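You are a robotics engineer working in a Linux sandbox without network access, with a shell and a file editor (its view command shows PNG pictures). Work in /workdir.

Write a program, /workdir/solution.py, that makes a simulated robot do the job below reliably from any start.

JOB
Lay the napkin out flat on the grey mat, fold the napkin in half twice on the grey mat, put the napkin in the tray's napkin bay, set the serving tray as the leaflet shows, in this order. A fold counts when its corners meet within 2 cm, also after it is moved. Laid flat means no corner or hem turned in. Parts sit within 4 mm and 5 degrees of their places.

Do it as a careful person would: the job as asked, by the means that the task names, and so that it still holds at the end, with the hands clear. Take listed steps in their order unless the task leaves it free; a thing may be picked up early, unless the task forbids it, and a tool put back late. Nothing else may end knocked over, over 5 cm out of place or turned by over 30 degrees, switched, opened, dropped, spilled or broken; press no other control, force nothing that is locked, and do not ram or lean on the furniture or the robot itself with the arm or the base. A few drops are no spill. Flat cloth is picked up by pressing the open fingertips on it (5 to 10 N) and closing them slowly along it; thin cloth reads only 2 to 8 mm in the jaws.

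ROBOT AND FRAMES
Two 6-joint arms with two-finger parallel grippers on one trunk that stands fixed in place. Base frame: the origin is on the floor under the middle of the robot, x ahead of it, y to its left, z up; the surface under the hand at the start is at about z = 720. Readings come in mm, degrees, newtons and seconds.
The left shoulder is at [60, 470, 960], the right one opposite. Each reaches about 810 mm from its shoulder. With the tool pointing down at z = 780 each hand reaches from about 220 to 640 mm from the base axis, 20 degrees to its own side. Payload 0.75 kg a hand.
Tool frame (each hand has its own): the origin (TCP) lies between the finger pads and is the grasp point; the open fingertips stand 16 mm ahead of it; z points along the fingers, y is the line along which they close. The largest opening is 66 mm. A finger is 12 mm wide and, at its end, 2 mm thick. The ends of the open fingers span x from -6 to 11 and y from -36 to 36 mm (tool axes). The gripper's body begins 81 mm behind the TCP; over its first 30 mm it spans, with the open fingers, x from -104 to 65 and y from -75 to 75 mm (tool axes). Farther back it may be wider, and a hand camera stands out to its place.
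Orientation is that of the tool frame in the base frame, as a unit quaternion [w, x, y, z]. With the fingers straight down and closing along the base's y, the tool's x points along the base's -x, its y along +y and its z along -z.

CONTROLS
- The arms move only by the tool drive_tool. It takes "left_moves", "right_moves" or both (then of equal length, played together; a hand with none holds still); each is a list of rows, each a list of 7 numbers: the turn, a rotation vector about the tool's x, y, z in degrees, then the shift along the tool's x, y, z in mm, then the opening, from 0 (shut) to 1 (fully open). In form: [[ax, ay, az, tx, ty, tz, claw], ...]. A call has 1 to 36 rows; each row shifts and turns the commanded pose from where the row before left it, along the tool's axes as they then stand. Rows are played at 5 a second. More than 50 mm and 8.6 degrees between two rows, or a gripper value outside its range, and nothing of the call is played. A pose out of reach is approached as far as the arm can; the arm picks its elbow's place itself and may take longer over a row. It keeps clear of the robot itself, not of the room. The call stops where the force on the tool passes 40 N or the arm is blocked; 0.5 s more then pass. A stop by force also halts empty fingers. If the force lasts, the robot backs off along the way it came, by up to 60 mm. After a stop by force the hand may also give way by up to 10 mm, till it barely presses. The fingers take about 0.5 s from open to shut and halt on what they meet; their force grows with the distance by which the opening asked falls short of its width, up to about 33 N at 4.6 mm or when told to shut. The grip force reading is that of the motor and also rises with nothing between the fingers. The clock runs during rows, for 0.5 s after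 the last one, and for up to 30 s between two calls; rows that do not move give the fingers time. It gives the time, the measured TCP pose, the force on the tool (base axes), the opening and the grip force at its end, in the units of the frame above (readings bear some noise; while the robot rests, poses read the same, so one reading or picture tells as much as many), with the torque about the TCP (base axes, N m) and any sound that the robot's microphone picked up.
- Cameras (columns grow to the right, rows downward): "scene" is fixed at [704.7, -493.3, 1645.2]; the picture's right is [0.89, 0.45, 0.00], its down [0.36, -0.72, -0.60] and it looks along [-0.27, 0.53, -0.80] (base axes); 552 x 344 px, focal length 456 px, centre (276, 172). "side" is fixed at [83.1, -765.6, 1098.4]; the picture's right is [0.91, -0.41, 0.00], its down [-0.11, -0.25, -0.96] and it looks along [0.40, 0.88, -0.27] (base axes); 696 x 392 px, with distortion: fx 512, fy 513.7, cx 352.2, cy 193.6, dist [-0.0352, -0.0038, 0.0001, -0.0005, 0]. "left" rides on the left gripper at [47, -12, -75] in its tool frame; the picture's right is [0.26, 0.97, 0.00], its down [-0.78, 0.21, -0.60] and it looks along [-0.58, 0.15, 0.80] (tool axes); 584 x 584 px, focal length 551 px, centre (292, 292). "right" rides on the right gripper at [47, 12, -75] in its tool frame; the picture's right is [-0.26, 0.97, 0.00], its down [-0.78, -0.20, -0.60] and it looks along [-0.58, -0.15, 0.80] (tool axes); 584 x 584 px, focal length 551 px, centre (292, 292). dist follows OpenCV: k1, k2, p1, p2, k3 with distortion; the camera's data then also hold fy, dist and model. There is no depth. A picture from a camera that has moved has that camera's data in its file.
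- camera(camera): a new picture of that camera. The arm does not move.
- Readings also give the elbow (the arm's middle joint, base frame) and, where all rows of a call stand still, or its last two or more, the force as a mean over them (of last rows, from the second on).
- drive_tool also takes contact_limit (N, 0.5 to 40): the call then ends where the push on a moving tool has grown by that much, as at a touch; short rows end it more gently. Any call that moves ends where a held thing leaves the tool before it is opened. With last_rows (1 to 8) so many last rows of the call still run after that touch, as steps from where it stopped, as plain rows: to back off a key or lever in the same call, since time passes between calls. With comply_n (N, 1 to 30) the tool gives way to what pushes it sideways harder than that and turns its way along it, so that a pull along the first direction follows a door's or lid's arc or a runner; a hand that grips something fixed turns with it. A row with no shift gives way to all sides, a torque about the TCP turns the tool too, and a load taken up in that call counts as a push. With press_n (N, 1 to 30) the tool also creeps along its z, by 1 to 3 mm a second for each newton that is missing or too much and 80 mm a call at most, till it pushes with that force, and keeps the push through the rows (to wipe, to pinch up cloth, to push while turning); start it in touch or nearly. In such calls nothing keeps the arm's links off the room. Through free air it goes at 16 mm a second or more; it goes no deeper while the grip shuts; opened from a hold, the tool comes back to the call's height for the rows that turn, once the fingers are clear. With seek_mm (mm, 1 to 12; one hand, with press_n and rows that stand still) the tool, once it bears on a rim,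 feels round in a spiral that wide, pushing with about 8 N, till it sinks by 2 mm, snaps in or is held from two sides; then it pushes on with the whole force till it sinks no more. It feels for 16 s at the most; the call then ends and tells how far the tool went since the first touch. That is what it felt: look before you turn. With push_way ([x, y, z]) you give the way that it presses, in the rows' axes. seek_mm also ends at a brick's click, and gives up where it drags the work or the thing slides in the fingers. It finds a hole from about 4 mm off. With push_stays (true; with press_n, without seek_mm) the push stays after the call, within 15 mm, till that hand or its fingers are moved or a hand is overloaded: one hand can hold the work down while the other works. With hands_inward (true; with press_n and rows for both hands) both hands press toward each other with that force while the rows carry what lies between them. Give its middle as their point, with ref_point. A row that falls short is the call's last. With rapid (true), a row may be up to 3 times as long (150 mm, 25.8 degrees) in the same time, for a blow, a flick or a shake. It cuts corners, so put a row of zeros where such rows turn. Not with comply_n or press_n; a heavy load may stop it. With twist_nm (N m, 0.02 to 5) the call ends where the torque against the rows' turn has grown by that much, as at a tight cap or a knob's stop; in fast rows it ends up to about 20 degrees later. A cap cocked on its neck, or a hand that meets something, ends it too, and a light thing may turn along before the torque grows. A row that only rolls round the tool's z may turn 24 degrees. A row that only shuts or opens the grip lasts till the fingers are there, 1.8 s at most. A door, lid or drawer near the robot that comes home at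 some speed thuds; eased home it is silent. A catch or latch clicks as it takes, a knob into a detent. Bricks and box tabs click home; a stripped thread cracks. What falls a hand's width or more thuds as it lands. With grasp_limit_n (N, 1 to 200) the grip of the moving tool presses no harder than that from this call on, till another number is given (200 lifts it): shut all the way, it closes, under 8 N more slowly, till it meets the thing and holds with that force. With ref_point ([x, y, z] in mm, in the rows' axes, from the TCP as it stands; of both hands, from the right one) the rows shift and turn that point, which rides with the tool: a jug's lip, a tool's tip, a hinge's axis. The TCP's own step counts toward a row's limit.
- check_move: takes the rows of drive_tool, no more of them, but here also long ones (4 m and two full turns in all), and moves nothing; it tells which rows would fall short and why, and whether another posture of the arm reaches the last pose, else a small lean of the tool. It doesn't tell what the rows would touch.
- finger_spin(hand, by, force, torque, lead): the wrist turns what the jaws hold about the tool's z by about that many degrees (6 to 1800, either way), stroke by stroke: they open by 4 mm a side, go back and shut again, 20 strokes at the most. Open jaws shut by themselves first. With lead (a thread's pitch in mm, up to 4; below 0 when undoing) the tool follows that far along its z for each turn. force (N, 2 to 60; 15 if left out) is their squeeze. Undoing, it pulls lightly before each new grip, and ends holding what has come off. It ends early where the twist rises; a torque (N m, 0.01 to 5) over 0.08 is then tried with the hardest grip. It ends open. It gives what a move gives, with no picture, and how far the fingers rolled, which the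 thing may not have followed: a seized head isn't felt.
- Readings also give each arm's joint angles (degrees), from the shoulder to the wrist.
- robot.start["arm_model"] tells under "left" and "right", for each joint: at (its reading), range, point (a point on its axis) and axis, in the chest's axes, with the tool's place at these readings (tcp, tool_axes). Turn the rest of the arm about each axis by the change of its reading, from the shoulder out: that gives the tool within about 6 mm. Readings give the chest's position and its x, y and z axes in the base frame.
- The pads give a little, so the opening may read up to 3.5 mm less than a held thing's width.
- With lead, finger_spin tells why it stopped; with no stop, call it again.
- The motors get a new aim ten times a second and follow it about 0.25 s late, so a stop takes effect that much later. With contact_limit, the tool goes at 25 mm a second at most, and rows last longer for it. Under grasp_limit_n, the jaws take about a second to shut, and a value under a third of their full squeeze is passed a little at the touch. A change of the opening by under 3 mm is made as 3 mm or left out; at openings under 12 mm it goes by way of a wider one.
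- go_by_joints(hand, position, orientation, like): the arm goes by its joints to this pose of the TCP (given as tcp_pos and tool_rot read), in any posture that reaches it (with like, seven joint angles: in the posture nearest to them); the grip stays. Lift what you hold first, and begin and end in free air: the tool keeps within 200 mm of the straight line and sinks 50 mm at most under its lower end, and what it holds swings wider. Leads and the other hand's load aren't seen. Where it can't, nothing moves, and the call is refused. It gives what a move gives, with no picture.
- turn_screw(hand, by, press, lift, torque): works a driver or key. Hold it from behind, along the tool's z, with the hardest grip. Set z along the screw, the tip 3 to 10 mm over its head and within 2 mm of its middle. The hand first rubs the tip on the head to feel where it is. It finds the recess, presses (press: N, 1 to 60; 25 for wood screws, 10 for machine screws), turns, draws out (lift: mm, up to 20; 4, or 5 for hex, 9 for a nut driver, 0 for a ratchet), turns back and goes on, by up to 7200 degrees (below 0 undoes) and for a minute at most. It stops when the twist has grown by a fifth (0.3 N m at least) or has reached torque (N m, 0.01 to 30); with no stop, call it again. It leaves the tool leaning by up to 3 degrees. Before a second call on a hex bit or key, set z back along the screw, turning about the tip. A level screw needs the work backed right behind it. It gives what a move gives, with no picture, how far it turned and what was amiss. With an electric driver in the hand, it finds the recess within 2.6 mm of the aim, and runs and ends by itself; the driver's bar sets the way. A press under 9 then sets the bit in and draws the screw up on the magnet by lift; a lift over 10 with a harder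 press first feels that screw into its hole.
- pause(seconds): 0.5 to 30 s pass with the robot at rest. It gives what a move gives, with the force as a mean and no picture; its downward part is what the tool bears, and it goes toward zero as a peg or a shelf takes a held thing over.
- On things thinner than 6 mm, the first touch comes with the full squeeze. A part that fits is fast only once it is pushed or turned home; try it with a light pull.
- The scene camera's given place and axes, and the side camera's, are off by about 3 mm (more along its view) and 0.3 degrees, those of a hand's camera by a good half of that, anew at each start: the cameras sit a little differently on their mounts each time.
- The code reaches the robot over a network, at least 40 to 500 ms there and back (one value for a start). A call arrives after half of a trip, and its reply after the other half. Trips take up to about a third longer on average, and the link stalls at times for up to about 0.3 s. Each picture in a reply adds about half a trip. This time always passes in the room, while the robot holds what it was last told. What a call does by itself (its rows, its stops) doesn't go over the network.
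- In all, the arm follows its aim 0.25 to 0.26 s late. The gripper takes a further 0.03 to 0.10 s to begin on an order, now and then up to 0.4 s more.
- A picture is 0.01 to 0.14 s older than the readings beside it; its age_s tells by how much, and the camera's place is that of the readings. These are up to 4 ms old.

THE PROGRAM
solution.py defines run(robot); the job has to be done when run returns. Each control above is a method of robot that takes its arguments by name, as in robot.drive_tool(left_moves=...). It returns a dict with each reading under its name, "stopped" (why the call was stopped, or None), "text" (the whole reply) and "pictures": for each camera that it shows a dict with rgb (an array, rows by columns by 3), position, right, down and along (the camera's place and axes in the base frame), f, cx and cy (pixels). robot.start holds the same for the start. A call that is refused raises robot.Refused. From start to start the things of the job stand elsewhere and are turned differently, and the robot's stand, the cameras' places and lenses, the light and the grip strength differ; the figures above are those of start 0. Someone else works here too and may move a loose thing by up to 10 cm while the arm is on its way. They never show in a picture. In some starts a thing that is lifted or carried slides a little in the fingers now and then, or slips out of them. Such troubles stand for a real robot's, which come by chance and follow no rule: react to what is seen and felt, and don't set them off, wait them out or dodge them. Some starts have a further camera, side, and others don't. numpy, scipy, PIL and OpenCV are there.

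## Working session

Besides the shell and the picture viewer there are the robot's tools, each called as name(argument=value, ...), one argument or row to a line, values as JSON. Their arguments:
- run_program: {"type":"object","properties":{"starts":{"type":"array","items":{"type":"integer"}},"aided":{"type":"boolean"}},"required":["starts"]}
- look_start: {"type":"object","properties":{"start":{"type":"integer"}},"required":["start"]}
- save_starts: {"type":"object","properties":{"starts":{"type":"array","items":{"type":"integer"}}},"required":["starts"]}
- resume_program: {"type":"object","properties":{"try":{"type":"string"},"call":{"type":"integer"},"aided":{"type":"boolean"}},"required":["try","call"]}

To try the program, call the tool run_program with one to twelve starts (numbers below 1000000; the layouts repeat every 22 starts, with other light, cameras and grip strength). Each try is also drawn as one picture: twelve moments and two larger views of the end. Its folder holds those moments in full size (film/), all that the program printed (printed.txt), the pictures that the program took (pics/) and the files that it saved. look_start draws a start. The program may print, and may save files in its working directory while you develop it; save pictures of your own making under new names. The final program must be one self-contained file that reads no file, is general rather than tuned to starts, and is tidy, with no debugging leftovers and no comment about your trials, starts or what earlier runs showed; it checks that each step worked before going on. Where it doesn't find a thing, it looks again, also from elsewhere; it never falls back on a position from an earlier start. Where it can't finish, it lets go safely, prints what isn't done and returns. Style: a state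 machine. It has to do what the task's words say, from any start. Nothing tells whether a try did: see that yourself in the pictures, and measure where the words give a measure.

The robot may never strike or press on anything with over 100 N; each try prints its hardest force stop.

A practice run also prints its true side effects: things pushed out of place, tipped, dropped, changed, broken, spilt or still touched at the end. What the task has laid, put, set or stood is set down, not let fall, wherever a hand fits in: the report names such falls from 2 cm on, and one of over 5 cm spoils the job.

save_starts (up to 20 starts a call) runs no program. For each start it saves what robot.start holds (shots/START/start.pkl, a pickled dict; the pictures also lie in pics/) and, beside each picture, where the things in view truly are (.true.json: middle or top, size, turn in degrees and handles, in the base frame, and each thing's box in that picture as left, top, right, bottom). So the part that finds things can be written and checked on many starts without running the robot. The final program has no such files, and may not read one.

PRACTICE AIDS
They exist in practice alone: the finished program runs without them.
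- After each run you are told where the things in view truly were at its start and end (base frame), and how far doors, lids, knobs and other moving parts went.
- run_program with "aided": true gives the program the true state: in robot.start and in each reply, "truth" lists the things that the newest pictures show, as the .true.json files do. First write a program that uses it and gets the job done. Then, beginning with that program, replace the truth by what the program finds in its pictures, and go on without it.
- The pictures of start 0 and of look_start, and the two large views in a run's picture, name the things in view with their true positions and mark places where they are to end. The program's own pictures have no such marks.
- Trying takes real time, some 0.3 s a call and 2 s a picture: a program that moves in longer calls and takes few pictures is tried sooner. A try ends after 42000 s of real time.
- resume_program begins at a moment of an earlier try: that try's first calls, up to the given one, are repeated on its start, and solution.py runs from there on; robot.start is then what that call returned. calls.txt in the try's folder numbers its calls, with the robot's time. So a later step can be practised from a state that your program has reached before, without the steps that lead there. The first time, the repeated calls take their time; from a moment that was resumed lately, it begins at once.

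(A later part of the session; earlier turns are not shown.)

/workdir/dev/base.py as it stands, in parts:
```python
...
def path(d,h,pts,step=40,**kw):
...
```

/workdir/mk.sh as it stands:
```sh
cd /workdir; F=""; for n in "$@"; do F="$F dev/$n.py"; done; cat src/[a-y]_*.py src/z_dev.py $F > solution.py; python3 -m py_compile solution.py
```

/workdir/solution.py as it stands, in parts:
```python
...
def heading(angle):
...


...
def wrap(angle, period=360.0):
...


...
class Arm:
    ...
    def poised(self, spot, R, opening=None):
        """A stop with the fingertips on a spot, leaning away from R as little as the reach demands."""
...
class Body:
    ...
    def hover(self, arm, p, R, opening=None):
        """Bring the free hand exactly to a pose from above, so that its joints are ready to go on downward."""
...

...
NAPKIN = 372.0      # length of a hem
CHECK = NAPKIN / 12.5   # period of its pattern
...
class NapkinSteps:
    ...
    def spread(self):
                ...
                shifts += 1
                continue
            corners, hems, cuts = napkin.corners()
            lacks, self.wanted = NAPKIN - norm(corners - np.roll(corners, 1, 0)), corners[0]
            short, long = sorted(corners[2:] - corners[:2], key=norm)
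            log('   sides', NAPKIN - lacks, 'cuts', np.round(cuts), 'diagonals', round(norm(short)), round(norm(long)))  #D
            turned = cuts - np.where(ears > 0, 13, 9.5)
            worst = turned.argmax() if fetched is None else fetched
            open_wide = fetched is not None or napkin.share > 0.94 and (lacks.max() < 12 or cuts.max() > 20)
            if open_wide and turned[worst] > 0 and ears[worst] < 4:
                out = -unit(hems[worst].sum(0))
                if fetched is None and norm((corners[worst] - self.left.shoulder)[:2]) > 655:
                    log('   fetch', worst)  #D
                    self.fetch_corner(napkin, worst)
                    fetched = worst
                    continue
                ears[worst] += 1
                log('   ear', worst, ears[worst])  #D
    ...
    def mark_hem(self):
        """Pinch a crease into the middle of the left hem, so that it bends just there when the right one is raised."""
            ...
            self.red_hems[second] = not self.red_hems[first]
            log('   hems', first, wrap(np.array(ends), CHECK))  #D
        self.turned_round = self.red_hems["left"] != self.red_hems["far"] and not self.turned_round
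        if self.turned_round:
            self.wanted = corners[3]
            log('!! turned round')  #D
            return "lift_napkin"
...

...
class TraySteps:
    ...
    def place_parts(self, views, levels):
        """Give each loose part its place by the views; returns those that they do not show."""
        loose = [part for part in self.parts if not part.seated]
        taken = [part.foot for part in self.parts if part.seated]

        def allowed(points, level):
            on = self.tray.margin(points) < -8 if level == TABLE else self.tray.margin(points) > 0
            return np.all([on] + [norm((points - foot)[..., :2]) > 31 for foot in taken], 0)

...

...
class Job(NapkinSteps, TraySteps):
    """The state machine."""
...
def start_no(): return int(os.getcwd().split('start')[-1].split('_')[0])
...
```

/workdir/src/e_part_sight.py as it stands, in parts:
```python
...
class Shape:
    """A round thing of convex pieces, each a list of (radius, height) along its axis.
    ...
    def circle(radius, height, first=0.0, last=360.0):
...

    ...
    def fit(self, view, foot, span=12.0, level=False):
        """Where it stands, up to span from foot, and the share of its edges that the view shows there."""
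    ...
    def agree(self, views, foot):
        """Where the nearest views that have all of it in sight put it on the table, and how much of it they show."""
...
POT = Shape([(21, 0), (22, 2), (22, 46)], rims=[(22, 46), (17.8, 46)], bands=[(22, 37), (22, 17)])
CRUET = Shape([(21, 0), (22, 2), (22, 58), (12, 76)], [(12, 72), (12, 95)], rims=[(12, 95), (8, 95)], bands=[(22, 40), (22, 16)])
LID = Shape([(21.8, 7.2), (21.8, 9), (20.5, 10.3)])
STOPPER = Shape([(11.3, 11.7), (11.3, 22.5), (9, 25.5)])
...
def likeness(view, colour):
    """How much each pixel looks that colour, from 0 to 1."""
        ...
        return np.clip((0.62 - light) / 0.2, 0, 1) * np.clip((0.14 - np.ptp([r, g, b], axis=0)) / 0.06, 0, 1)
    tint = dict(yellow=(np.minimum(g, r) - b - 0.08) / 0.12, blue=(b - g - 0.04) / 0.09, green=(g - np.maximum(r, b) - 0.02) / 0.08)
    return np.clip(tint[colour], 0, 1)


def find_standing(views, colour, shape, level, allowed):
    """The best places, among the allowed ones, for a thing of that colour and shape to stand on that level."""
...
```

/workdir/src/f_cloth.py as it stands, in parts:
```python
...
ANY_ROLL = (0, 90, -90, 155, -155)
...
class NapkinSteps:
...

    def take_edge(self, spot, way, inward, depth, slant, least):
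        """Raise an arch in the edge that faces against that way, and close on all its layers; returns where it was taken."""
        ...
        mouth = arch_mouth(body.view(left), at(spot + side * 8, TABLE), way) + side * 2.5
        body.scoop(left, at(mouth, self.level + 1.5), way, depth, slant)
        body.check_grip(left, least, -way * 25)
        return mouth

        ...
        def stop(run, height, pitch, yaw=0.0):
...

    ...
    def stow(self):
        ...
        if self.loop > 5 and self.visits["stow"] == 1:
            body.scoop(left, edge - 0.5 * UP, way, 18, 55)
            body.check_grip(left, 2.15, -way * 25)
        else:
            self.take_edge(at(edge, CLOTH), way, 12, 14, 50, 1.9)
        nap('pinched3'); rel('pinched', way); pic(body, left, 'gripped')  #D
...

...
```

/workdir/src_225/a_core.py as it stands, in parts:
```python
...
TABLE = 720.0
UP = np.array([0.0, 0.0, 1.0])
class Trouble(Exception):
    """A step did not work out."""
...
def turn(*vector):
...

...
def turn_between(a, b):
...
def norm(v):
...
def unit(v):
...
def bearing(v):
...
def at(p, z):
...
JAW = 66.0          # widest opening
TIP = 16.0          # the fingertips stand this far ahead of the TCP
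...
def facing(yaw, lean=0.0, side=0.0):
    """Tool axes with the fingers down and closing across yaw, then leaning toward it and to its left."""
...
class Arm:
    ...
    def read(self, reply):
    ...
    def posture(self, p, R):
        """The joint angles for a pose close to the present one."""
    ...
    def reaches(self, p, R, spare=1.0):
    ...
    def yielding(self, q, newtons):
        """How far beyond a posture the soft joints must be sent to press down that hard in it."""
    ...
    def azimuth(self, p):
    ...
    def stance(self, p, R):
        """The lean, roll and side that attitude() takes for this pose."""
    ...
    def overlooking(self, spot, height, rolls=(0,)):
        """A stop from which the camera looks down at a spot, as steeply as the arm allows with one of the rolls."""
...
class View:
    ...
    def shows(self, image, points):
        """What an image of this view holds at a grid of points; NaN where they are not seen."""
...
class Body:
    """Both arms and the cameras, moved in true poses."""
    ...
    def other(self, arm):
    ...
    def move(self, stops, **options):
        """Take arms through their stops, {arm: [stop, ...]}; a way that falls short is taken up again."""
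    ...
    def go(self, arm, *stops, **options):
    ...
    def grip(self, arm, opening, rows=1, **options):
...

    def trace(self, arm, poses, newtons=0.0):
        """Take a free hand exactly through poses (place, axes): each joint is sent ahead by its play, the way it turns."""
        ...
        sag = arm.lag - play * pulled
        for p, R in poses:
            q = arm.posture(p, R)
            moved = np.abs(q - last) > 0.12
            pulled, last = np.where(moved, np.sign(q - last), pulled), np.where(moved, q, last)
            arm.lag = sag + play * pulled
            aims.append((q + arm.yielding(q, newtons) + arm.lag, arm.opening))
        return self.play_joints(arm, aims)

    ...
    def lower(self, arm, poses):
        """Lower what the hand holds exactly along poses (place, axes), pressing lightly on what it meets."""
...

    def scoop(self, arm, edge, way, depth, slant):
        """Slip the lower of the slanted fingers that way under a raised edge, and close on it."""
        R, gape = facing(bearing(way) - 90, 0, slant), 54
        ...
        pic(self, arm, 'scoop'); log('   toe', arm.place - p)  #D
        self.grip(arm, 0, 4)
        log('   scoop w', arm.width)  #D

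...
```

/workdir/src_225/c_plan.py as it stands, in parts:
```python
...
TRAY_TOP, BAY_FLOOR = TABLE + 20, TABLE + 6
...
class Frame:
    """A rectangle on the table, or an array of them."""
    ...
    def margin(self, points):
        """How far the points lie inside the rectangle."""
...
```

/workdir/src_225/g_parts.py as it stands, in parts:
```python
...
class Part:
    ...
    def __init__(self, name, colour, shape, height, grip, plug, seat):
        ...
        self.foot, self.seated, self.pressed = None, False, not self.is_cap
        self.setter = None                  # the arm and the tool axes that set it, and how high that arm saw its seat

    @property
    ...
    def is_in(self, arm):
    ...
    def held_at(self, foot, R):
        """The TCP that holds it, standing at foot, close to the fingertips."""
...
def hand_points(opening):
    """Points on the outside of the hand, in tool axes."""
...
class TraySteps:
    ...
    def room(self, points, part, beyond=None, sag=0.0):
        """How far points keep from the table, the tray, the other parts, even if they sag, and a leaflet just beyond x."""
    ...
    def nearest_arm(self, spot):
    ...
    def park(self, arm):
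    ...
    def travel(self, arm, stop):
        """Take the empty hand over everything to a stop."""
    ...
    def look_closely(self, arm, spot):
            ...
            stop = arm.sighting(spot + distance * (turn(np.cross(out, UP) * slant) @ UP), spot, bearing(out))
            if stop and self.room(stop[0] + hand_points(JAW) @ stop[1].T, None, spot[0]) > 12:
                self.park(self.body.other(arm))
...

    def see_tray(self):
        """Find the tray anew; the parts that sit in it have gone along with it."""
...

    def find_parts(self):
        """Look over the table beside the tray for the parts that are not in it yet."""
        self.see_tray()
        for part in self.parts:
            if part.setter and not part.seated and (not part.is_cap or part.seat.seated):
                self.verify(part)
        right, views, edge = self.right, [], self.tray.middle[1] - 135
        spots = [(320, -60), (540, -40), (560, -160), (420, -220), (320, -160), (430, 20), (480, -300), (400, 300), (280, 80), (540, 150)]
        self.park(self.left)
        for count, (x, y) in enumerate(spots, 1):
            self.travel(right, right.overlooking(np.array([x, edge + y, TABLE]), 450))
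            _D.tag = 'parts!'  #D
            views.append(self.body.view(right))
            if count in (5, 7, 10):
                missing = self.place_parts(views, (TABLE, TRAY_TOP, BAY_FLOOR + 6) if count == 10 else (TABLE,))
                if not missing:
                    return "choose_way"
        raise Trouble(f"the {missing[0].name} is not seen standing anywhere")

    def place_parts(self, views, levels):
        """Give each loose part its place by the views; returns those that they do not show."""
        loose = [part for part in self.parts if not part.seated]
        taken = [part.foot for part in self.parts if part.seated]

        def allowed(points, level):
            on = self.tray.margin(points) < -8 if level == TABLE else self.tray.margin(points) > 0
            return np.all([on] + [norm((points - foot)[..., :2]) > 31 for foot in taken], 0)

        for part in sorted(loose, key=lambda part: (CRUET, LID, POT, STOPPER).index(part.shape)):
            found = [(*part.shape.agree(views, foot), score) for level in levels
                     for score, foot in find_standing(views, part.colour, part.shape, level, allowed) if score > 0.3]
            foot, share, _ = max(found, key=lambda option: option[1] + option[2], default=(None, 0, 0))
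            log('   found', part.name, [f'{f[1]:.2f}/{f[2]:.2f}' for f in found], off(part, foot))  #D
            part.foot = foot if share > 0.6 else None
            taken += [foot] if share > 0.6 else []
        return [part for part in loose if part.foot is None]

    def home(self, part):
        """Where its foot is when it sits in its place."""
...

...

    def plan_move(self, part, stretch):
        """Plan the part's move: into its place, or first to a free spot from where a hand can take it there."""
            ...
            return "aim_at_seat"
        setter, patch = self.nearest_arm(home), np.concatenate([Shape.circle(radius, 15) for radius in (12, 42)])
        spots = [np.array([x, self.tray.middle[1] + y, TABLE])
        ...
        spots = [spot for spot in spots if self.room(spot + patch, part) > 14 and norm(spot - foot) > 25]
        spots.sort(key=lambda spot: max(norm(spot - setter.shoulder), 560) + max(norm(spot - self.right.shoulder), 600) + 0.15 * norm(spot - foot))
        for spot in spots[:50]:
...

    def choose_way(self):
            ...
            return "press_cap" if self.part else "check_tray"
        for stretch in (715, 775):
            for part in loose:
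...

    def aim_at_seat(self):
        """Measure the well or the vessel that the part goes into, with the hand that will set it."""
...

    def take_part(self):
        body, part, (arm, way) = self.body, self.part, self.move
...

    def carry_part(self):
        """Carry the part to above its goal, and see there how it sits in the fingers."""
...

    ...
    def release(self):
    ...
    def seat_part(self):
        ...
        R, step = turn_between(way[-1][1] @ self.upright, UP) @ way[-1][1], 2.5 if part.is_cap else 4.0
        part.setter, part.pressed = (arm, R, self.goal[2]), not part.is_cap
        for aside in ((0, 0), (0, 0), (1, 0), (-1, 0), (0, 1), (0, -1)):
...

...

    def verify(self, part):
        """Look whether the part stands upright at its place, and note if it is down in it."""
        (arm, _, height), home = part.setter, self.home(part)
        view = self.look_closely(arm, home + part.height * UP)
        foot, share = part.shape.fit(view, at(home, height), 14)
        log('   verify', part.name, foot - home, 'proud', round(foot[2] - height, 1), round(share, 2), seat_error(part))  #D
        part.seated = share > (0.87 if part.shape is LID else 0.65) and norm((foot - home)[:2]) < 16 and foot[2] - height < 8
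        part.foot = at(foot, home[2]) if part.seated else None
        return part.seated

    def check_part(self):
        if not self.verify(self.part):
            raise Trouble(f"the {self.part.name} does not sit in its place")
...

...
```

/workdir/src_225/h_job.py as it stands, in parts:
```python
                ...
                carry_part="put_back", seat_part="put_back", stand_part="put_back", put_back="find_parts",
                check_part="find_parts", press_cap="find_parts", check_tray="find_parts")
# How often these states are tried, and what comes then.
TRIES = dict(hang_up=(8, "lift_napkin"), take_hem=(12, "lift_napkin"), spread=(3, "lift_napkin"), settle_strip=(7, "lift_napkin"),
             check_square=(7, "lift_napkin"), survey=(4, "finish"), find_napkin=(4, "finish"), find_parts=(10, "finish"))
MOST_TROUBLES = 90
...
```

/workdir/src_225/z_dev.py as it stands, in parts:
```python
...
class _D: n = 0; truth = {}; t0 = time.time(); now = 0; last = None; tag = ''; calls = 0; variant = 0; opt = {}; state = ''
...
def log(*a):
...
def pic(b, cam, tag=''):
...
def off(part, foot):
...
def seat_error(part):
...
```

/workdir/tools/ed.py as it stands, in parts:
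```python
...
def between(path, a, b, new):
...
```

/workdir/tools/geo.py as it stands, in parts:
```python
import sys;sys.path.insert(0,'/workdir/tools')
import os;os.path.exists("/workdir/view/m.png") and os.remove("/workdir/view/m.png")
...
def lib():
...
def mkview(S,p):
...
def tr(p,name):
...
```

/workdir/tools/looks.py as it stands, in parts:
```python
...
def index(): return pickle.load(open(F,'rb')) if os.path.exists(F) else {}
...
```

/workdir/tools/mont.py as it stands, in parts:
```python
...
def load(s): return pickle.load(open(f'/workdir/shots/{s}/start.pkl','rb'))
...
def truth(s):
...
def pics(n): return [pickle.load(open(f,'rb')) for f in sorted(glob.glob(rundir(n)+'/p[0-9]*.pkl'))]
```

```bash
cd /workdir; python3 - <<'E'
import sys;sys.path.insert(0,'/workdir/tools'); from ed import *
import shutil;shutil.copy('src_225/e_part_sight.py','src/e_part_sight.py')
sub(E,'''    tint = dict(yellow=(np.minimum(g, r) - b - 0.08) / 0.12, blue=(b - g - 0.04) / 0.09, green=(g - np.maximum(r, b) - 0.02) / 0.08)
    return np.clip(tint[colour], 0, 1)
''','''    tint = dict(yellow=(np.minimum(g, r) - b - 0.08) / 0.12, blue=(b - g - 0.04) / 0.09, green=(g - np.maximum(r, b) - 0.02) / 0.08,
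                cork=np.minimum(r - b - 0.1, 1.6 * (r - g) - (g - b)) / 0.04)
    return np.clip(tint[colour], 0, 1)


def stopper_pose(views, spot):
    """The middle of the stopper's head near a spot, and the way in which its cork sticks out if it lies on its side, else None."""
    spot, heads, moments = at(spot, TABLE + STOPPER.radius), [], []
    points = spot + at(np.moveaxis(np.mgrid[-34:35, -34:35], 0, -1), 0)
    for view in views:
        yellow, cork = (view.shows(likeness(view, colour), points) > 0.5 for colour in ("yellow", "cork"))
        head = points[yellow & ~cork & (norm(points - spot) < 24)]
        if len(head) > 170:
            heads.append(head.mean(0))
            moments.append((points - heads[-1])[cork & (norm(points - heads[-1]) < 20)].sum(0))
    log('   cork', np.round(moments).tolist())  #D
    if not heads or norm(np.median(moments, 0)) < 850:
        return spot, None
    return np.median(heads, 0), unit(np.median(moments, 0))
''')
sub(G,'''        self.setter = None                  # the arm and the tool axes that set it, and how high that arm saw its seat
''','''        self.setter = None                  # the arm that set it, and how high that arm saw its seat
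        self.cork = None                    # the way in which a stopper points if it lies on its side
''')
sub(G,'part.setter, part.pressed = (arm, R, self.goal[2])','part.setter, part.pressed = (arm, self.goal[2])')
sub(G,'self.room(stop[0] + hand_points(JAW) @ stop[1].T, None, spot[0]) > 12','self.room(stop[0] + hand_points(JAW) @ stop[1].T, None, spot[0], sag=24) > 12')
between(G,'    def find_parts','    def home','''    def find_parts(self):
        """Look over the table beside the tray for the parts that are not in it yet."""
        self.see_tray()
        for part in (part for part in self.parts if not part.seated):
            part.foot = None
            if part.setter and (not part.is_cap or part.seat.seated):
                self.verify(part)
        right, views, edge = self.right, [], self.tray.middle[1] - 135
        spots = [(320, -60), (540, -40), (560, -160), (420, -220), (320, -160), (430, 20), (480, -300), (400, 300), (280, 80), (540, 150)]
        loose = [part for part in self.parts if part.foot is None]
        self.park(self.left)
        for count, (x, y) in enumerate(spots, 1):
            self.travel(right, right.overlooking(np.array([x, edge + y, TABLE]), 450))
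            _D.tag = 'parts!'  #D
            views.append(self.body.view(right))
            if count in (5, 7, 10) and self.place_parts(loose, views, (TABLE, TRAY_TOP, BAY_FLOOR + 6) if count == 10 else (TABLE,)):
                break
        return "choose_way"

    def place_parts(self, loose, views, levels):
        """Give each of the loose parts its place by the views; returns whether they show them all."""
        taken = [part.foot for part in self.parts if part not in loose]

        def allowed(points, level):
            on = self.tray.margin(points) < -8 if level == TABLE else self.tray.margin(points) > 0
            return np.all([on] + [norm((points - foot)[..., :2]) > 31 for foot in taken], 0)

        for part in sorted(loose, key=lambda part: (CRUET, LID, POT, STOPPER).index(part.shape)):
            found = [(*part.shape.agree(views, foot), score) for level in levels
                     for score, foot in find_standing(views, part.colour, part.shape, level, allowed) if score > 0.3]
            foot, share, _ = max(found, key=lambda option: option[1] + option[2], default=(None, 0, 0))
            log('   found', part.name, [f'{f[1]:.2f}/{f[2]:.2f}' for f in found], off(part, foot))  #D
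            part.cork = stopper_pose(views, foot)[1] if found and part.shape is STOPPER and foot[2] == TABLE else None
            part.foot = foot if share > 0.6 or part.cork is not None else None
            taken += [] if part.foot is None else [foot]
        return all(part.foot is not None for part in loose)

''')
sub(G,'''    def plan_move(self, part, stretch):''','''    def free_spots(self, part):
        """Where on the table the part may be put for a while."""
        patch = np.concatenate([Shape.circle(radius, 15) for radius in (12, 42)])
        spots = [np.array([x, self.tray.middle[1] + y, TABLE])
                 for x in np.arange(max(250, self.mat.middle[0] - 292), 520, 30) for y in range(-330, 331, 15)]
        return [spot for spot in spots if self.room(spot + patch, part) > 14 and norm(spot - part.foot) > 25]

    def plan_move(self, part, stretch):''')
between(G,'        setter, patch = self.nearest_arm(home)','        spots.sort(','''        setter, spots = self.nearest_arm(home), self.free_spots(part)
''')
between(G,'        for stretch in (715, 775):','    def aim_at_seat','''        if loose[-1].cork is not None:
            self.part = loose[-1]
            return "right_stopper"
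        for stretch in (715, 775):
            for part in loose:
                state = part.is_cap == loose[0].is_cap and part.foot is not None and self.plan_move(part, stretch)
                if state:
                    return state
        raise Trouble(f"the {loose[0].name} is not seen standing where a hand can fetch it")

    def righting(self, arm, head, cork):
        """Ways to take the lying stopper and stand it up, or else to lay it down more handily: cost, first axes, goal, last axes."""
        hand = hand_points(self.part.width + 18)

        def fits(spot, R):
            p = spot - R[:, 2] * (TIP - 5)
            return (all(arm.reaches(p + away, R) for away in (0 * UP, 50 * UP, -55 * R[:, 2]))
                    and self.room(np.array([p + hand @ R.T - R[:, 2] * back for back in (0, 28, 55)]), self.part, spot[0]) > -1)

        grasps = [(abs(bank) + 0.1 * abs(lean), turn(cork * bank) @ facing(bearing(cork * way), lean))
                  for way in (1, -1) for lean in (-40, -20, 0, 25, 50) for bank in (0, -15, 15)]
        spots = sorted(self.free_spots(self.part), key=lambda spot: norm(spot - arm.shoulder))[:12:3]
        for cost, R in (grasp for grasp in grasps if fits(head, grasp[1])):
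            for spot in spots:
                ends = [(0.1 * abs(yaw), spot + 17 * UP, turn(0, 0, yaw) @ turn_between(-cork, UP) @ R) for yaw in range(-180, 180, 30)]
                ends += [(100 + abs(off), at(spot, head[2]), turn(0, 0, arm.azimuth(spot) + off - bearing(cork)) @ R) for off in (0, -45, 45)]
                yield from ((cost + more, R, goal, last) for more, goal, last in ends if fits(goal, last))

    def right_stopper(self):
        """Take the stopper that lies on its side across its head, and stand it on its cork."""
        body, part = self.body, self.part
        for arm in sorted(body.arms, key=lambda arm: norm(part.foot - arm.shoulder)):
            self.park(body.other(arm))
            self.travel(arm, arm.overlooking(part.foot, 280, ANY_ROLL))
            _D.tag = 'cork!'  #D
            head, cork = stopper_pose([body.view(arm)], part.foot)
            ways = [] if cork is None else list(self.righting(arm, head, unit(cork + part.cork)))
            if ways:
                break
        else:
            raise Trouble(f"no hand can stand the {part.name} up")
        _, R, goal, last = min(ways, key=lambda way: way[0])
        log('   righting', arm.name, round(_), head, round(bearing(cork)), np.round(arm.stance(head, R)), goal, np.round(arm.stance(goal, last)), _D.truth.get(part.name))  #D
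        self.move, p = (arm, None), goal - last[:, 2] * (TIP - 5)
        self.travel(arm, (head - R[:, 2] * 66 + 20 * UP, R, JAW))
        self.close_on_part(head - R[:, 2] * (TIP - 5), R)
        self.travel(arm, (p + 50 * UP, last, None))
        body.lower(arm, [(p + rise * UP, last) for rise in (2, 0, -2)])
        pic(body, arm, 'stood'); log('   stood', _D.truth.get(part.name))  #D
        self.release()
        return "find_parts"

''')
between(G,'    def take_part(self):','    def carry_part','''    def close_on_part(self, p, R):
        """Come along the fingers to a pose and close them on the part."""
        body, part, arm = self.body, self.part, self.move[0]
        body.go(arm, (p - R[:, 2] * 32, R, min(part.width + 18, JAW)), speed=90)
        for backs in ((26, 20, 14), (9, 4, 0)):
            body.trace(arm, [(p - R[:, 2] * back, R) for back in backs])
        body.grip(arm, part.width + 6)
        body.grip(arm, 0, 2)
        _D.tag = 'held!'; body.view(arm); log('   grasp w', arm.width, arm.place - p)  #D
        if not part.is_in(arm):
            self.release()
            raise Trouble(f"the fingers did not get the {part.name}")

    def take_part(self):
        body, part, (arm, way) = self.body, self.part, self.move
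        R, least, part.setter = way[0][1], 0.85 if part.shape is STOPPER else 0.5 if part.setter else 0.65, None
        log(*getattr(_D, 'move', ''))  #D
        self.park(body.other(arm))
        self.travel(arm, (part.held_at(part.foot, R) - R[:, 2] * 55, R, JAW))
        _D.tag = 'part!'  #D
        foot, share = part.shape.fit(body.view(arm), part.foot, 16)
        log('   part', foot - part.foot, round(share, 2), off(part, foot))  #D
        if share < least or abs(foot[2] - part.foot[2]) > 13:
            raise Trouble(f"the {part.name} is not where it was")
        part.foot = foot
        self.close_on_part(part.held_at(foot, R), R)
        p, R = arm.pose
        self.in_hand, self.upright = (foot - p) @ R * [1, 0, 1], UP @ R
        return "carry_part"

''')
between(G,'    def verify(self, part):','    def check_part','''    def verify(self, part):
        """Look whether the part sits upright in its place; a vessel that sticks there askew is noted to be taken out."""
        (arm, height), home = part.setter, self.home(part)
        view = self.look_closely(arm, home + part.height * UP)
        foot, share = part.shape.fit(view, at(home, height), 14)
        log('   verify', part.name, foot - home, 'proud', round(foot[2] - height, 1), round(share, 2), seat_error(part))  #D
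        share *= norm((foot - home)[:2]) < 16
        part.seated = share > (0.85 if part.is_cap else 0.78) and foot[2] - height < 8
        part.foot = at(foot, home[2]) if part.seated else foot if share > 0.55 and not part.is_cap else None
        return part.seated

''')
sub(H,'''check_part="find_parts", press_cap''','''right_stopper="find_parts", check_part="find_parts", press_cap''')
sub(H,'find_parts=(10, "finish")','find_parts=(14, "finish")')
# stow: draw back while closing
sub(A,'''    def trace(self, arm, poses, newtons=0.0):''','''    def trace(self, arm, poses, newtons=0.0, openings=None):''')
sub(A,'''        for p, R in poses:
            q = arm.posture(p, R)
            moved''','''        for (p, R), opening in zip(poses, openings or [arm.opening] * len(poses)):
            q = arm.posture(p, R)
            moved''')
sub(A,'''aims.append((q + arm.yielding(q, newtons) + arm.lag, arm.opening))''','''aims.append((q + arm.yielding(q, newtons) + arm.lag, opening))''')
sub(A,'''    def scoop(self, arm, edge, way, depth, slant):
        """Slip the lower of the slanted fingers that way under a raised edge, and close on it."""''','''    def scoop(self, arm, edge, way, depth, slant, back=0.0):
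        """Slip the lower of the slanted fingers that way under a raised edge, and close on it, drawing back meanwhile."""''')
sub(A,'''        self.grip(arm, 0, 4)
        log('   scoop w', arm.width)''','''        if back:
            openings = [gape, gape, 46, 38, 30, 22, 14, 0]
            self.trace(arm, [(arm.place - way * run + 2 * UP, R) for run in np.interp(range(8), (0, 1, 7), (2, 3, back))], openings=openings)
        else:
            self.grip(arm, 0, 4)
        log('   scoop w', arm.width, arm.place - p)''')
sub(F,'def take_edge(self, spot, way, inward, depth, slant, least):','def take_edge(self, spot, way, inward, depth, slant, least, back=0.0):')
sub(F,'way, depth, slant)\n','way, depth, slant, back)\n')
sub(F,'way, 18, 55)','way, 18, 55, 15)')
sub(F,'way, 12, 14, 50, 1.9)','way, 12, 14, 50, 1.9, 12)')
E
cd tools; python3 - <<'E'
from geo import *
S=lib();out=[];S.log=lambda *a:out.append(a)
for r in ['214','215','225','176']:
  for d in sorted(glob.glob(f'/workdir/runs/{r}_start*')):
    no=int(d.split('start')[1])
    if '== take_part' not in open(d+'/log.txt').read(): continue
    try: P=[p for p in pics(f'{r}:{no}') if p['tag']=='parts!']
    except Exception as e: continue
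    groups=[]
    for p in P:
        if not groups or p['calls']-groups[-1][-1]['calls']>5: groups.append([])
        groups[-1].append(p)
    for g in groups[:2]:
        t=tr(g[0],'yellow stopper')
        if not t: continue
        h,w=S.stopper_pose([mkview(S,p) for p in g],np.array(t['centre']))
        m=np.array(out[-1][1]).reshape(-1,3);print(r,no,t['tilt'],h-t['centre'],w,np.round(S.norm(m)),np.round(S.bearing(m)) if w is not None else '')
E
```

```text
214 46 0 [ 0.   0.  -1.7] None [0. 0. 0.] 
214 46 0 [ 0.   0.  -1.7] None [0. 0. 0.] 
214 47 0 [ 0.   0.  -1.7] None [0. 0. 0.] 
214 48 0 [ 0.   0.  -1.7] None [0. 0.] 
214 49 0 [ 0.   0.  -1.7] None [0. 0. 0. 0.] 
214 49 0 [ 0.   0.  -1.7] None [0. 0. 0. 0.] 
214 72 0 [ 0.   0.  -1.7] None [0. 0. 0. 0.] 
214 73 0 [ 0.   0.  -1.7] None [0. 0. 0. 0. 0.] 
214 73 0 [ 0.   0.  -1.7] None [0. 0. 0. 0. 0.] 
215 452 0 [ 0.   0.  -1.7] None [0. 0. 0.] 
215 453 0 [ 0.   0.  -1.7] None [0. 0. 0. 0.] 
215 453 1 [  0.    0.  -92.7] None [0.] 
215 458 0 [ 0.   0.  -1.7] None [  0.   0. 148. 142.] 
215 460 0 [ 0.   0.  -1.7] None [0. 0. 0.] 
215 460 0 [ 0.   0.  -1.7] None [0. 0. 0.] 
225 423 0 [ 0.   0.  -1.7] None [0. 0. 0. 0.] 
225 423 0 [ 0.   0.  -1.7] None [0. 0. 0. 0.] 
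225 426 0 [ 0.   0.  -1.7] None [0. 0.] 
225 436 0 [ 0.   0.  -1.7] None [  0.   0. 824. 788.] 
225 436 93 [7.45 3.83 0.3 ] [-0.32  0.95  0.  ] [1940. 1584. 1753.] [108. 107. 109.]
225 439 0 [ 0.   0.  -1.7] None [0. 0. 0.] 
225 439 0 [ 0.   0.  -1.7] None [0. 0. 0.] 
176 0 0 [ 0.   0.  -1.7] None [0. 0. 0.] 
176 1 0 [ 0.   0.  -1.7] None [0. 0. 0. 0.] 
176 1 0 [ 0.   0.  -1.7] None [0. 0. 0. 0. 0.] 
176 10 0 [ 0.   0.  -1.7] None [0. 0. 0. 0.] 
176 10 0 [ 0.   0.  -1.7] None [0. 0. 0. 0.] 
176 12 0 [ 0.   0.  -1.7] None [ 0.  0. 87.] 
176 12 0 [ 0.   0.  -1.7] None [0. 0. 0.] 
176 13 0 [ 0.   0.  -1.7] None [0. 0. 0. 0.] 
176 13 0 [ 0.   0.  -1.7] None [0. 0. 0. 0.] 
176 18 0 [ 0.   0.  -1.7] None [  0.   0. 340. 530.] 
176 18 0 [ 0.   0.  -1.7] None [  0.   0.  31. 109.] 
176 3 0 [ 0.   0.  -1.7] None [0. 0. 0.] 
176 4 0 [ 0.   0.  -1.7] None [0. 0.] 
176 4 0 [ 0.   0.  -1.7] None [0. 0.] 
176 8 0 [ 0.   0.  -1.7] None [0. 0.] 
176 8 0 [ 0.   0.  -1.7] None [0. 0.] 
176 9 0 [ 0.   0.  -1.7] None [0. 0. 0.] 
176 9 0 [ 0.   0.  -1.7] None [0. 0. 0.] 
```

```bash
cd /workdir; python3 - <<'E'
import sys;sys.path.insert(0,'/workdir/tools'); from ed import *
sub(E,'< 850','< 1100')
sub(G,'''        for part in (part for part in self.parts if not part.seated):
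            part.foot = None
            if part.setter and (not part.is_cap or part.seat.seated):
                self.verify(part)
''','''        loose = [part for part in self.parts if not part.seated]
        for part in loose[:]:
            if part.setter and (not part.is_cap or part.seat.seated) and (self.verify(part) or part.foot is not None):
                loose.remove(part)
''')
sub(G,'''        loose = [part for part in self.parts if part.foot is None]
''','')
sub(F,'''            open_wide = fetched is not None or napkin.share > 0.94 and (lacks.max() < 12 or cuts.max() > 20)
''','''            ridge = 6 * tugs if self.red_hems else 0        # an earlier fold may have left one
            open_wide = fetched is not None or napkin.share > 0.94 - ridge / NAPKIN and (lacks.max() < 12 + ridge or cuts.max() > 20)
''')
sub(F,'''            log('   hems', first, wrap(np.array(ends), CHECK))  #D
''','''            log('   hems', first, wrap(np.array(ends), CHECK))  #D
            if abs(wrap(ends[0] - ends[1], CHECK)) < 5:
                raise Trouble("a hem is turned in")
''')
E
grep -h "hems [lf]" runs/22[15]_start*/log.txt | awk -F'[][]' '{split($4,a," "); d=a[1]-a[2]; while(d>14.9)d-=29.8; while(d<-14.9)d+=29.8; printf "%.0f ", (d<0?-d:d)}'
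cat > dev/k.py <<'E'
def knock(self):
    """dev: topple the stopper, then right it"""
    self.knocks = getattr(self, 'knocks', 0)
    part = self.parts[-1]
    if part.cork is not None:
        self.part = part
        return 'right_stopper'
    if part.foot is None or self.knocks >= 3: return 'finish'
    self.knocks += 1
    b, arm = self.body, self.right
    way = heading(start_no() * 77 + self.knocks * 130)
    spot = part.foot + 17 * UP
    self.travel(arm, arm.poised(spot - way * 26 + 50 * UP, facing(arm.azimuth(spot), 10), 4))
    p, R, _ = arm.poised(spot - way * 26, facing(arm.azimuth(spot), 15))
    b.hover(arm, p, R)
    b.trace(arm, [(p + way * run, R) for run in np.arange(4, 30, 2)])
    b.go(arm, (arm.place + 80 * UP, None, JAW))
    return 'find_parts'
if "start" in os.getcwd() and 440 <= start_no() < 880:
    Job.lift_napkin = lambda self: 'find_parts'
    Job.choose_way = knock
E
echo '{"all":{"real":900},"queue":[]}' > plan.json; sh mk.sh main k; python3 -c "import ast;ast.parse(open('solution.py').read())"; sed -n 1,40p tools/dry.py | cut -c1-160
```

```text
14 13 14 14 15 13 14 13 15 13 14 13 14 15 14 4 15 14 14 15 15 13 15 13 13 10 14 14 14 14 14 14 13 15 14 14 13 15 15 14 13 15 14 14 7 14 15 14 14 12 13 8 12 9 14 14 14 13 """dry.py [starts] : run the states on a kinematic dummy with ideal sight; prints troubles and rows out of reach"""
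import sys,os,tempfile,runpy,json;sys.path.insert(0,'/workdir/tools')
from geo import *
d=tempfile.mkdtemp(suffix='_start0'); os.chdir(d)
G={'__name__':'sol'}; exec(compile(open('/workdir/solution.py').read(),'solution.py','exec'),G); S=types.SimpleNamespace(**G)
UP=S.UP
class Fake:
    class Refused(Exception): pass
    def __init__(s,no):
        s.start=dict(load(no)); s.st={k:v for k,v in s.start.items() if k not in('pictures','text','arm_model')}
        s.arms={n:S.Arm(n,s.start) for n in('left','right')}; s.pose={n:a.read_pose for n,a in s.arms.items()}; s.said=set(); s.near=1e9; s.track=[]
    def say(s,*a):
        if (S._D.state,a[0],a[1]) not in s.said: s.said.add((S._D.state,a[0],a[1])); print('   ',S._D.state,*a)
    def rep(s): return dict(s.st,stopped=None,text='')
    def drive_tool(s,**kw):
        n_=len(kw.get('left_moves',kw.get('right_moves')))
        for k in range(n_):
          for n,a in s.arms.items():
            if n+'_moves' not in kw: continue
            r=kw[n+'_moves'][k]; P,R=s.pose[n]; q=np.array(s.st[n+'_joint angles'])[a.MOVING]
            if max(np.linalg.norm(r[:3])/8.6,np.linalg.norm(r[3:6])/50)>(3 if kw.get('rapid') else 1): s.say('long row',n,r)
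            P=P+R@r[3:6]; R=R@S.turn(r[:3]); s.st[n+'_grip_width']=max(r[6]*66,2.2)
            if not a.reaches(P,R,0): s.say('unreachable',n,P,a.solve(P,R))
            q2=a.solve(P,R,q)
            if q2 is not None:
                if abs(q2-q).max()>30: s.say('jump',n,q,q2)
                q=q2
            s.pose[n]=(P,R); x,y,z,w=Rot.from_matrix(R).as_quat()
            s.st.update({n+'_tcp_pos':P,n+'_tool_rot':[w,x,y,z],n+'_joint angles':np.insert(q,2,0)})
          B={n:s.balls(n) for n in s.arms}; g=(np.linalg.norm(B['left'][:,None,:3]-B['right'][None,:,:3],axis=-1)-B['left'][:,None,3]-B['right'][None,:,3]).min(
          if g<10: s.say('arms near','',round(g),s.pose['left'][0],s.pose['right'][0])
          for n in B:
              low=(B[n][2:,2]-B[n][2:,3]).min()
              if low<742: s.say('body low',n,round(low),s.pose[n][0])
          s.track.append((S._D.state,B))
        s.st['time']+=0.5+0.2*n_
        return s.rep()
    def balls(s,n):
        a=s.arms[n]; P,R=s.pose[n]; q=np.array(s.st[n+'_joint angles'])[a.MOVING]; pl=a.chain(q)[3]
        H=np.array([[0,0,8,8],[0,0,-40,26],[-30,0,-96,44],[0,0,-96,38],[0,0,-150,35],[0,0,-200,35],[0,60,-96,20],[0,-60,-96,20],[55,-12*a.side,-85,28]],float)
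```

```bash
cd /workdir; sed -i 's/wrap(ends\[0\] - ends\[1\], CHECK)) < 5/wrap(ends[0] - ends[1], CHECK)) < 4/' src/f_cloth.py; sh mk.sh main k; cd tools; python3 - <<'E'
from geo import *
import time,types
S=lib();S.log=lambda *a:None
st=load(0);b=S.Body(types.SimpleNamespace(start=st));j=S.Job(b)
j.tray=S.Frame([430,90,720],0,(330,270));j.mat=S.Frame([520,520,720],0,(540,560));j.part=j.parts[-1]
for spot in ([557,-100,731.3],[300,-150,731.3],[450,-250,731.3]):
  j.part.foot=S.at(np.array(spot),720)
  for yaw in range(0,360,60):
    t=time.time();w=list(j.righting(b.right,np.array(spot),S.heading(yaw)))
    if w:
        c,R,g,l=min(w,key=lambda w:w[0]);print(spot,yaw,len(w),round(c),np.round(b.right.stance(np.array(spot),R)),g,np.round(b.right.stance(g,l)),round(time.time()-t,1))
    else: print(spot,yaw,'none')
E
```

```text
[557, -100, 731.3] 0 52 4 [ 32. 143. -24.] [ 250. -240.  737.] [-32. 130.  39.] 0.1
[557, -100, 731.3] 60 48 5 [46. 23. 20.] [ 310. -240.  737.] [-38.  17. -12.] 0.1
[557, -100, 731.3] 120 8 115 [15. 83. -2.] [ 310.  -240.   731.3] [ -0.  -0. -15.] 0.1
[557, -100, 731.3] 180 34 102 [ 16. 143. -12.] [ 310.  -240.   731.3] [-20.  -0.  -0.] 0.1
[557, -100, 731.3] 240 30 102 [  18. -157.    8.] [ 310.  -240.   731.3] [-20.  -0.   0.] 0.1
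[557, -100, 731.3] 300 12 115 [ 15. -97.  -2.] [ 310.  -240.   731.3] [ 0. -0. 15.] 0.1
[300, -150, 731.3] 0 67 100 [ -0. -53.   0.] [ 310.  -240.   731.3] [-0.  0.  0.] 0.1
[300, -150, 731.3] 60 28 100 [-0.  7.  0.] [ 310.  -240.   731.3] [-0. -0.  0.] 0.1
[300, -150, 731.3] 120 72 7 [  16. -113.   37.] [ 310. -240.  737.] [ -34. -133.  -37.] 0.1
[300, -150, 731.3] 180 86 13 [-24. -53.  32.] [ 310. -240.  737.] [ -34. -133.  -37.] 0.2
[300, -150, 731.3] 240 14 115 [  -2. -173.   15.] [ 310.  -240.   731.3] [ -0.  -0. -15.] 0.1
[300, -150, 731.3] 300 50 100 [  -0. -113.    0.] [ 310.  -240.   731.3] [-0. -0.  0.] 0.1
[450, -250, 731.3] 0 90 4 [ 35. 151. -20.] [ 250. -240.  737.] [-32. 130.  39.] 0.2
[450, -250, 731.3] 60 90 5 [43. 31. 25.] [ 310. -240.  737.] [-38.  17. -12.] 0.2
[450, -250, 731.3] 120 110 7 [ -0. -89.  40.] [ 310. -240.  737.] [ -34. -133.  -37.] 0.2
[450, -250, 731.3] 180 65 100 [ -0. 151.   0.] [ 310.  -240.   731.3] [-0. -0.  0.] 0.1
[450, -250, 731.3] 240 61 100 [  -0. -149.    0.] [ 310.  -240.   731.3] [-0. -0.  0.] 0.1
[450, -250, 731.3] 300 110 4 [  0.  91. -40.] [ 250. -240.  737.] [17. 70. 47.] 0.2
```

```bash
cd /workdir; python3 - <<'E'
import sys;sys.path.insert(0,'/workdir/tools'); from ed import *
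sub(G,'key=lambda spot: norm(spot - arm.shoulder))[:12:3]','key=lambda spot: norm(spot[:2] - [430, 240 * arm.side]))[:18:3]')
sub(G,'''                ends += [(100 + abs(off), at(spot, head[2]), turn(0, 0, arm.azimuth(spot) + off - bearing(cork)) @ R) for off in (0, -45, 45)]''','''                ends += [(100, at(spot, head[2]), turn(0, 0, arm.azimuth(spot) + off - bearing(cork)) @ R) for off in (70, 25, -60)]''')
E
sh mk.sh main k; cd tools; python3 - <<'E'
from geo import *
import time,types
S=lib();S.log=lambda *a:None
st=load(0);b=S.Body(types.SimpleNamespace(start=st));j=S.Job(b)
j.tray=S.Frame([430,90,720],0,(330,270));j.mat=S.Frame([520,520,720],0,(540,560));j.part=j.parts[-1]
for spot in ([557,-100,731.3],[300,-150,731.3]):
  for yaw in range(0,360,60):
    j.part.foot=S.at(np.array(spot),720)
    w=list(j.righting(b.right,np.array(spot),S.heading(yaw)))
    c,R,g,l=min(w,key=lambda w:w[0]);s=''
    if c>=100:
        j.part.foot=S.at(g,720);s=round(min(w[0] for w in j.righting(b.right,g,l@R.T@S.heading(yaw))))
    print(spot,yaw,round(c),g,s)
E
```

```text
[557, -100, 731.3] 0 4 [ 370. -240.  737.] 
[557, -100, 731.3] 60 4 [ 370. -240.  737.] 
[557, -100, 731.3] 120 115 [ 430.  -240.   731.3] 4
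[557, -100, 731.3] 180 102 [ 430.  -240.   731.3] 4
[557, -100, 731.3] 240 102 [ 430.  -240.   731.3] 4
[557, -100, 731.3] 300 115 [ 430.  -240.   731.3] 4
[300, -150, 731.3] 0 100 [ 430.  -240.   731.3] 4
[300, -150, 731.3] 60 100 [ 430.  -240.   731.3] 4
[300, -150, 731.3] 120 4 [ 430. -240.  737.] 
[300, -150, 731.3] 180 4 [ 430. -240.  737.] 
[300, -150, 731.3] 240 100 [ 430.  -240.   731.3] 4
[300, -150, 731.3] 300 100 [ 430.  -240.   731.3] 4
```

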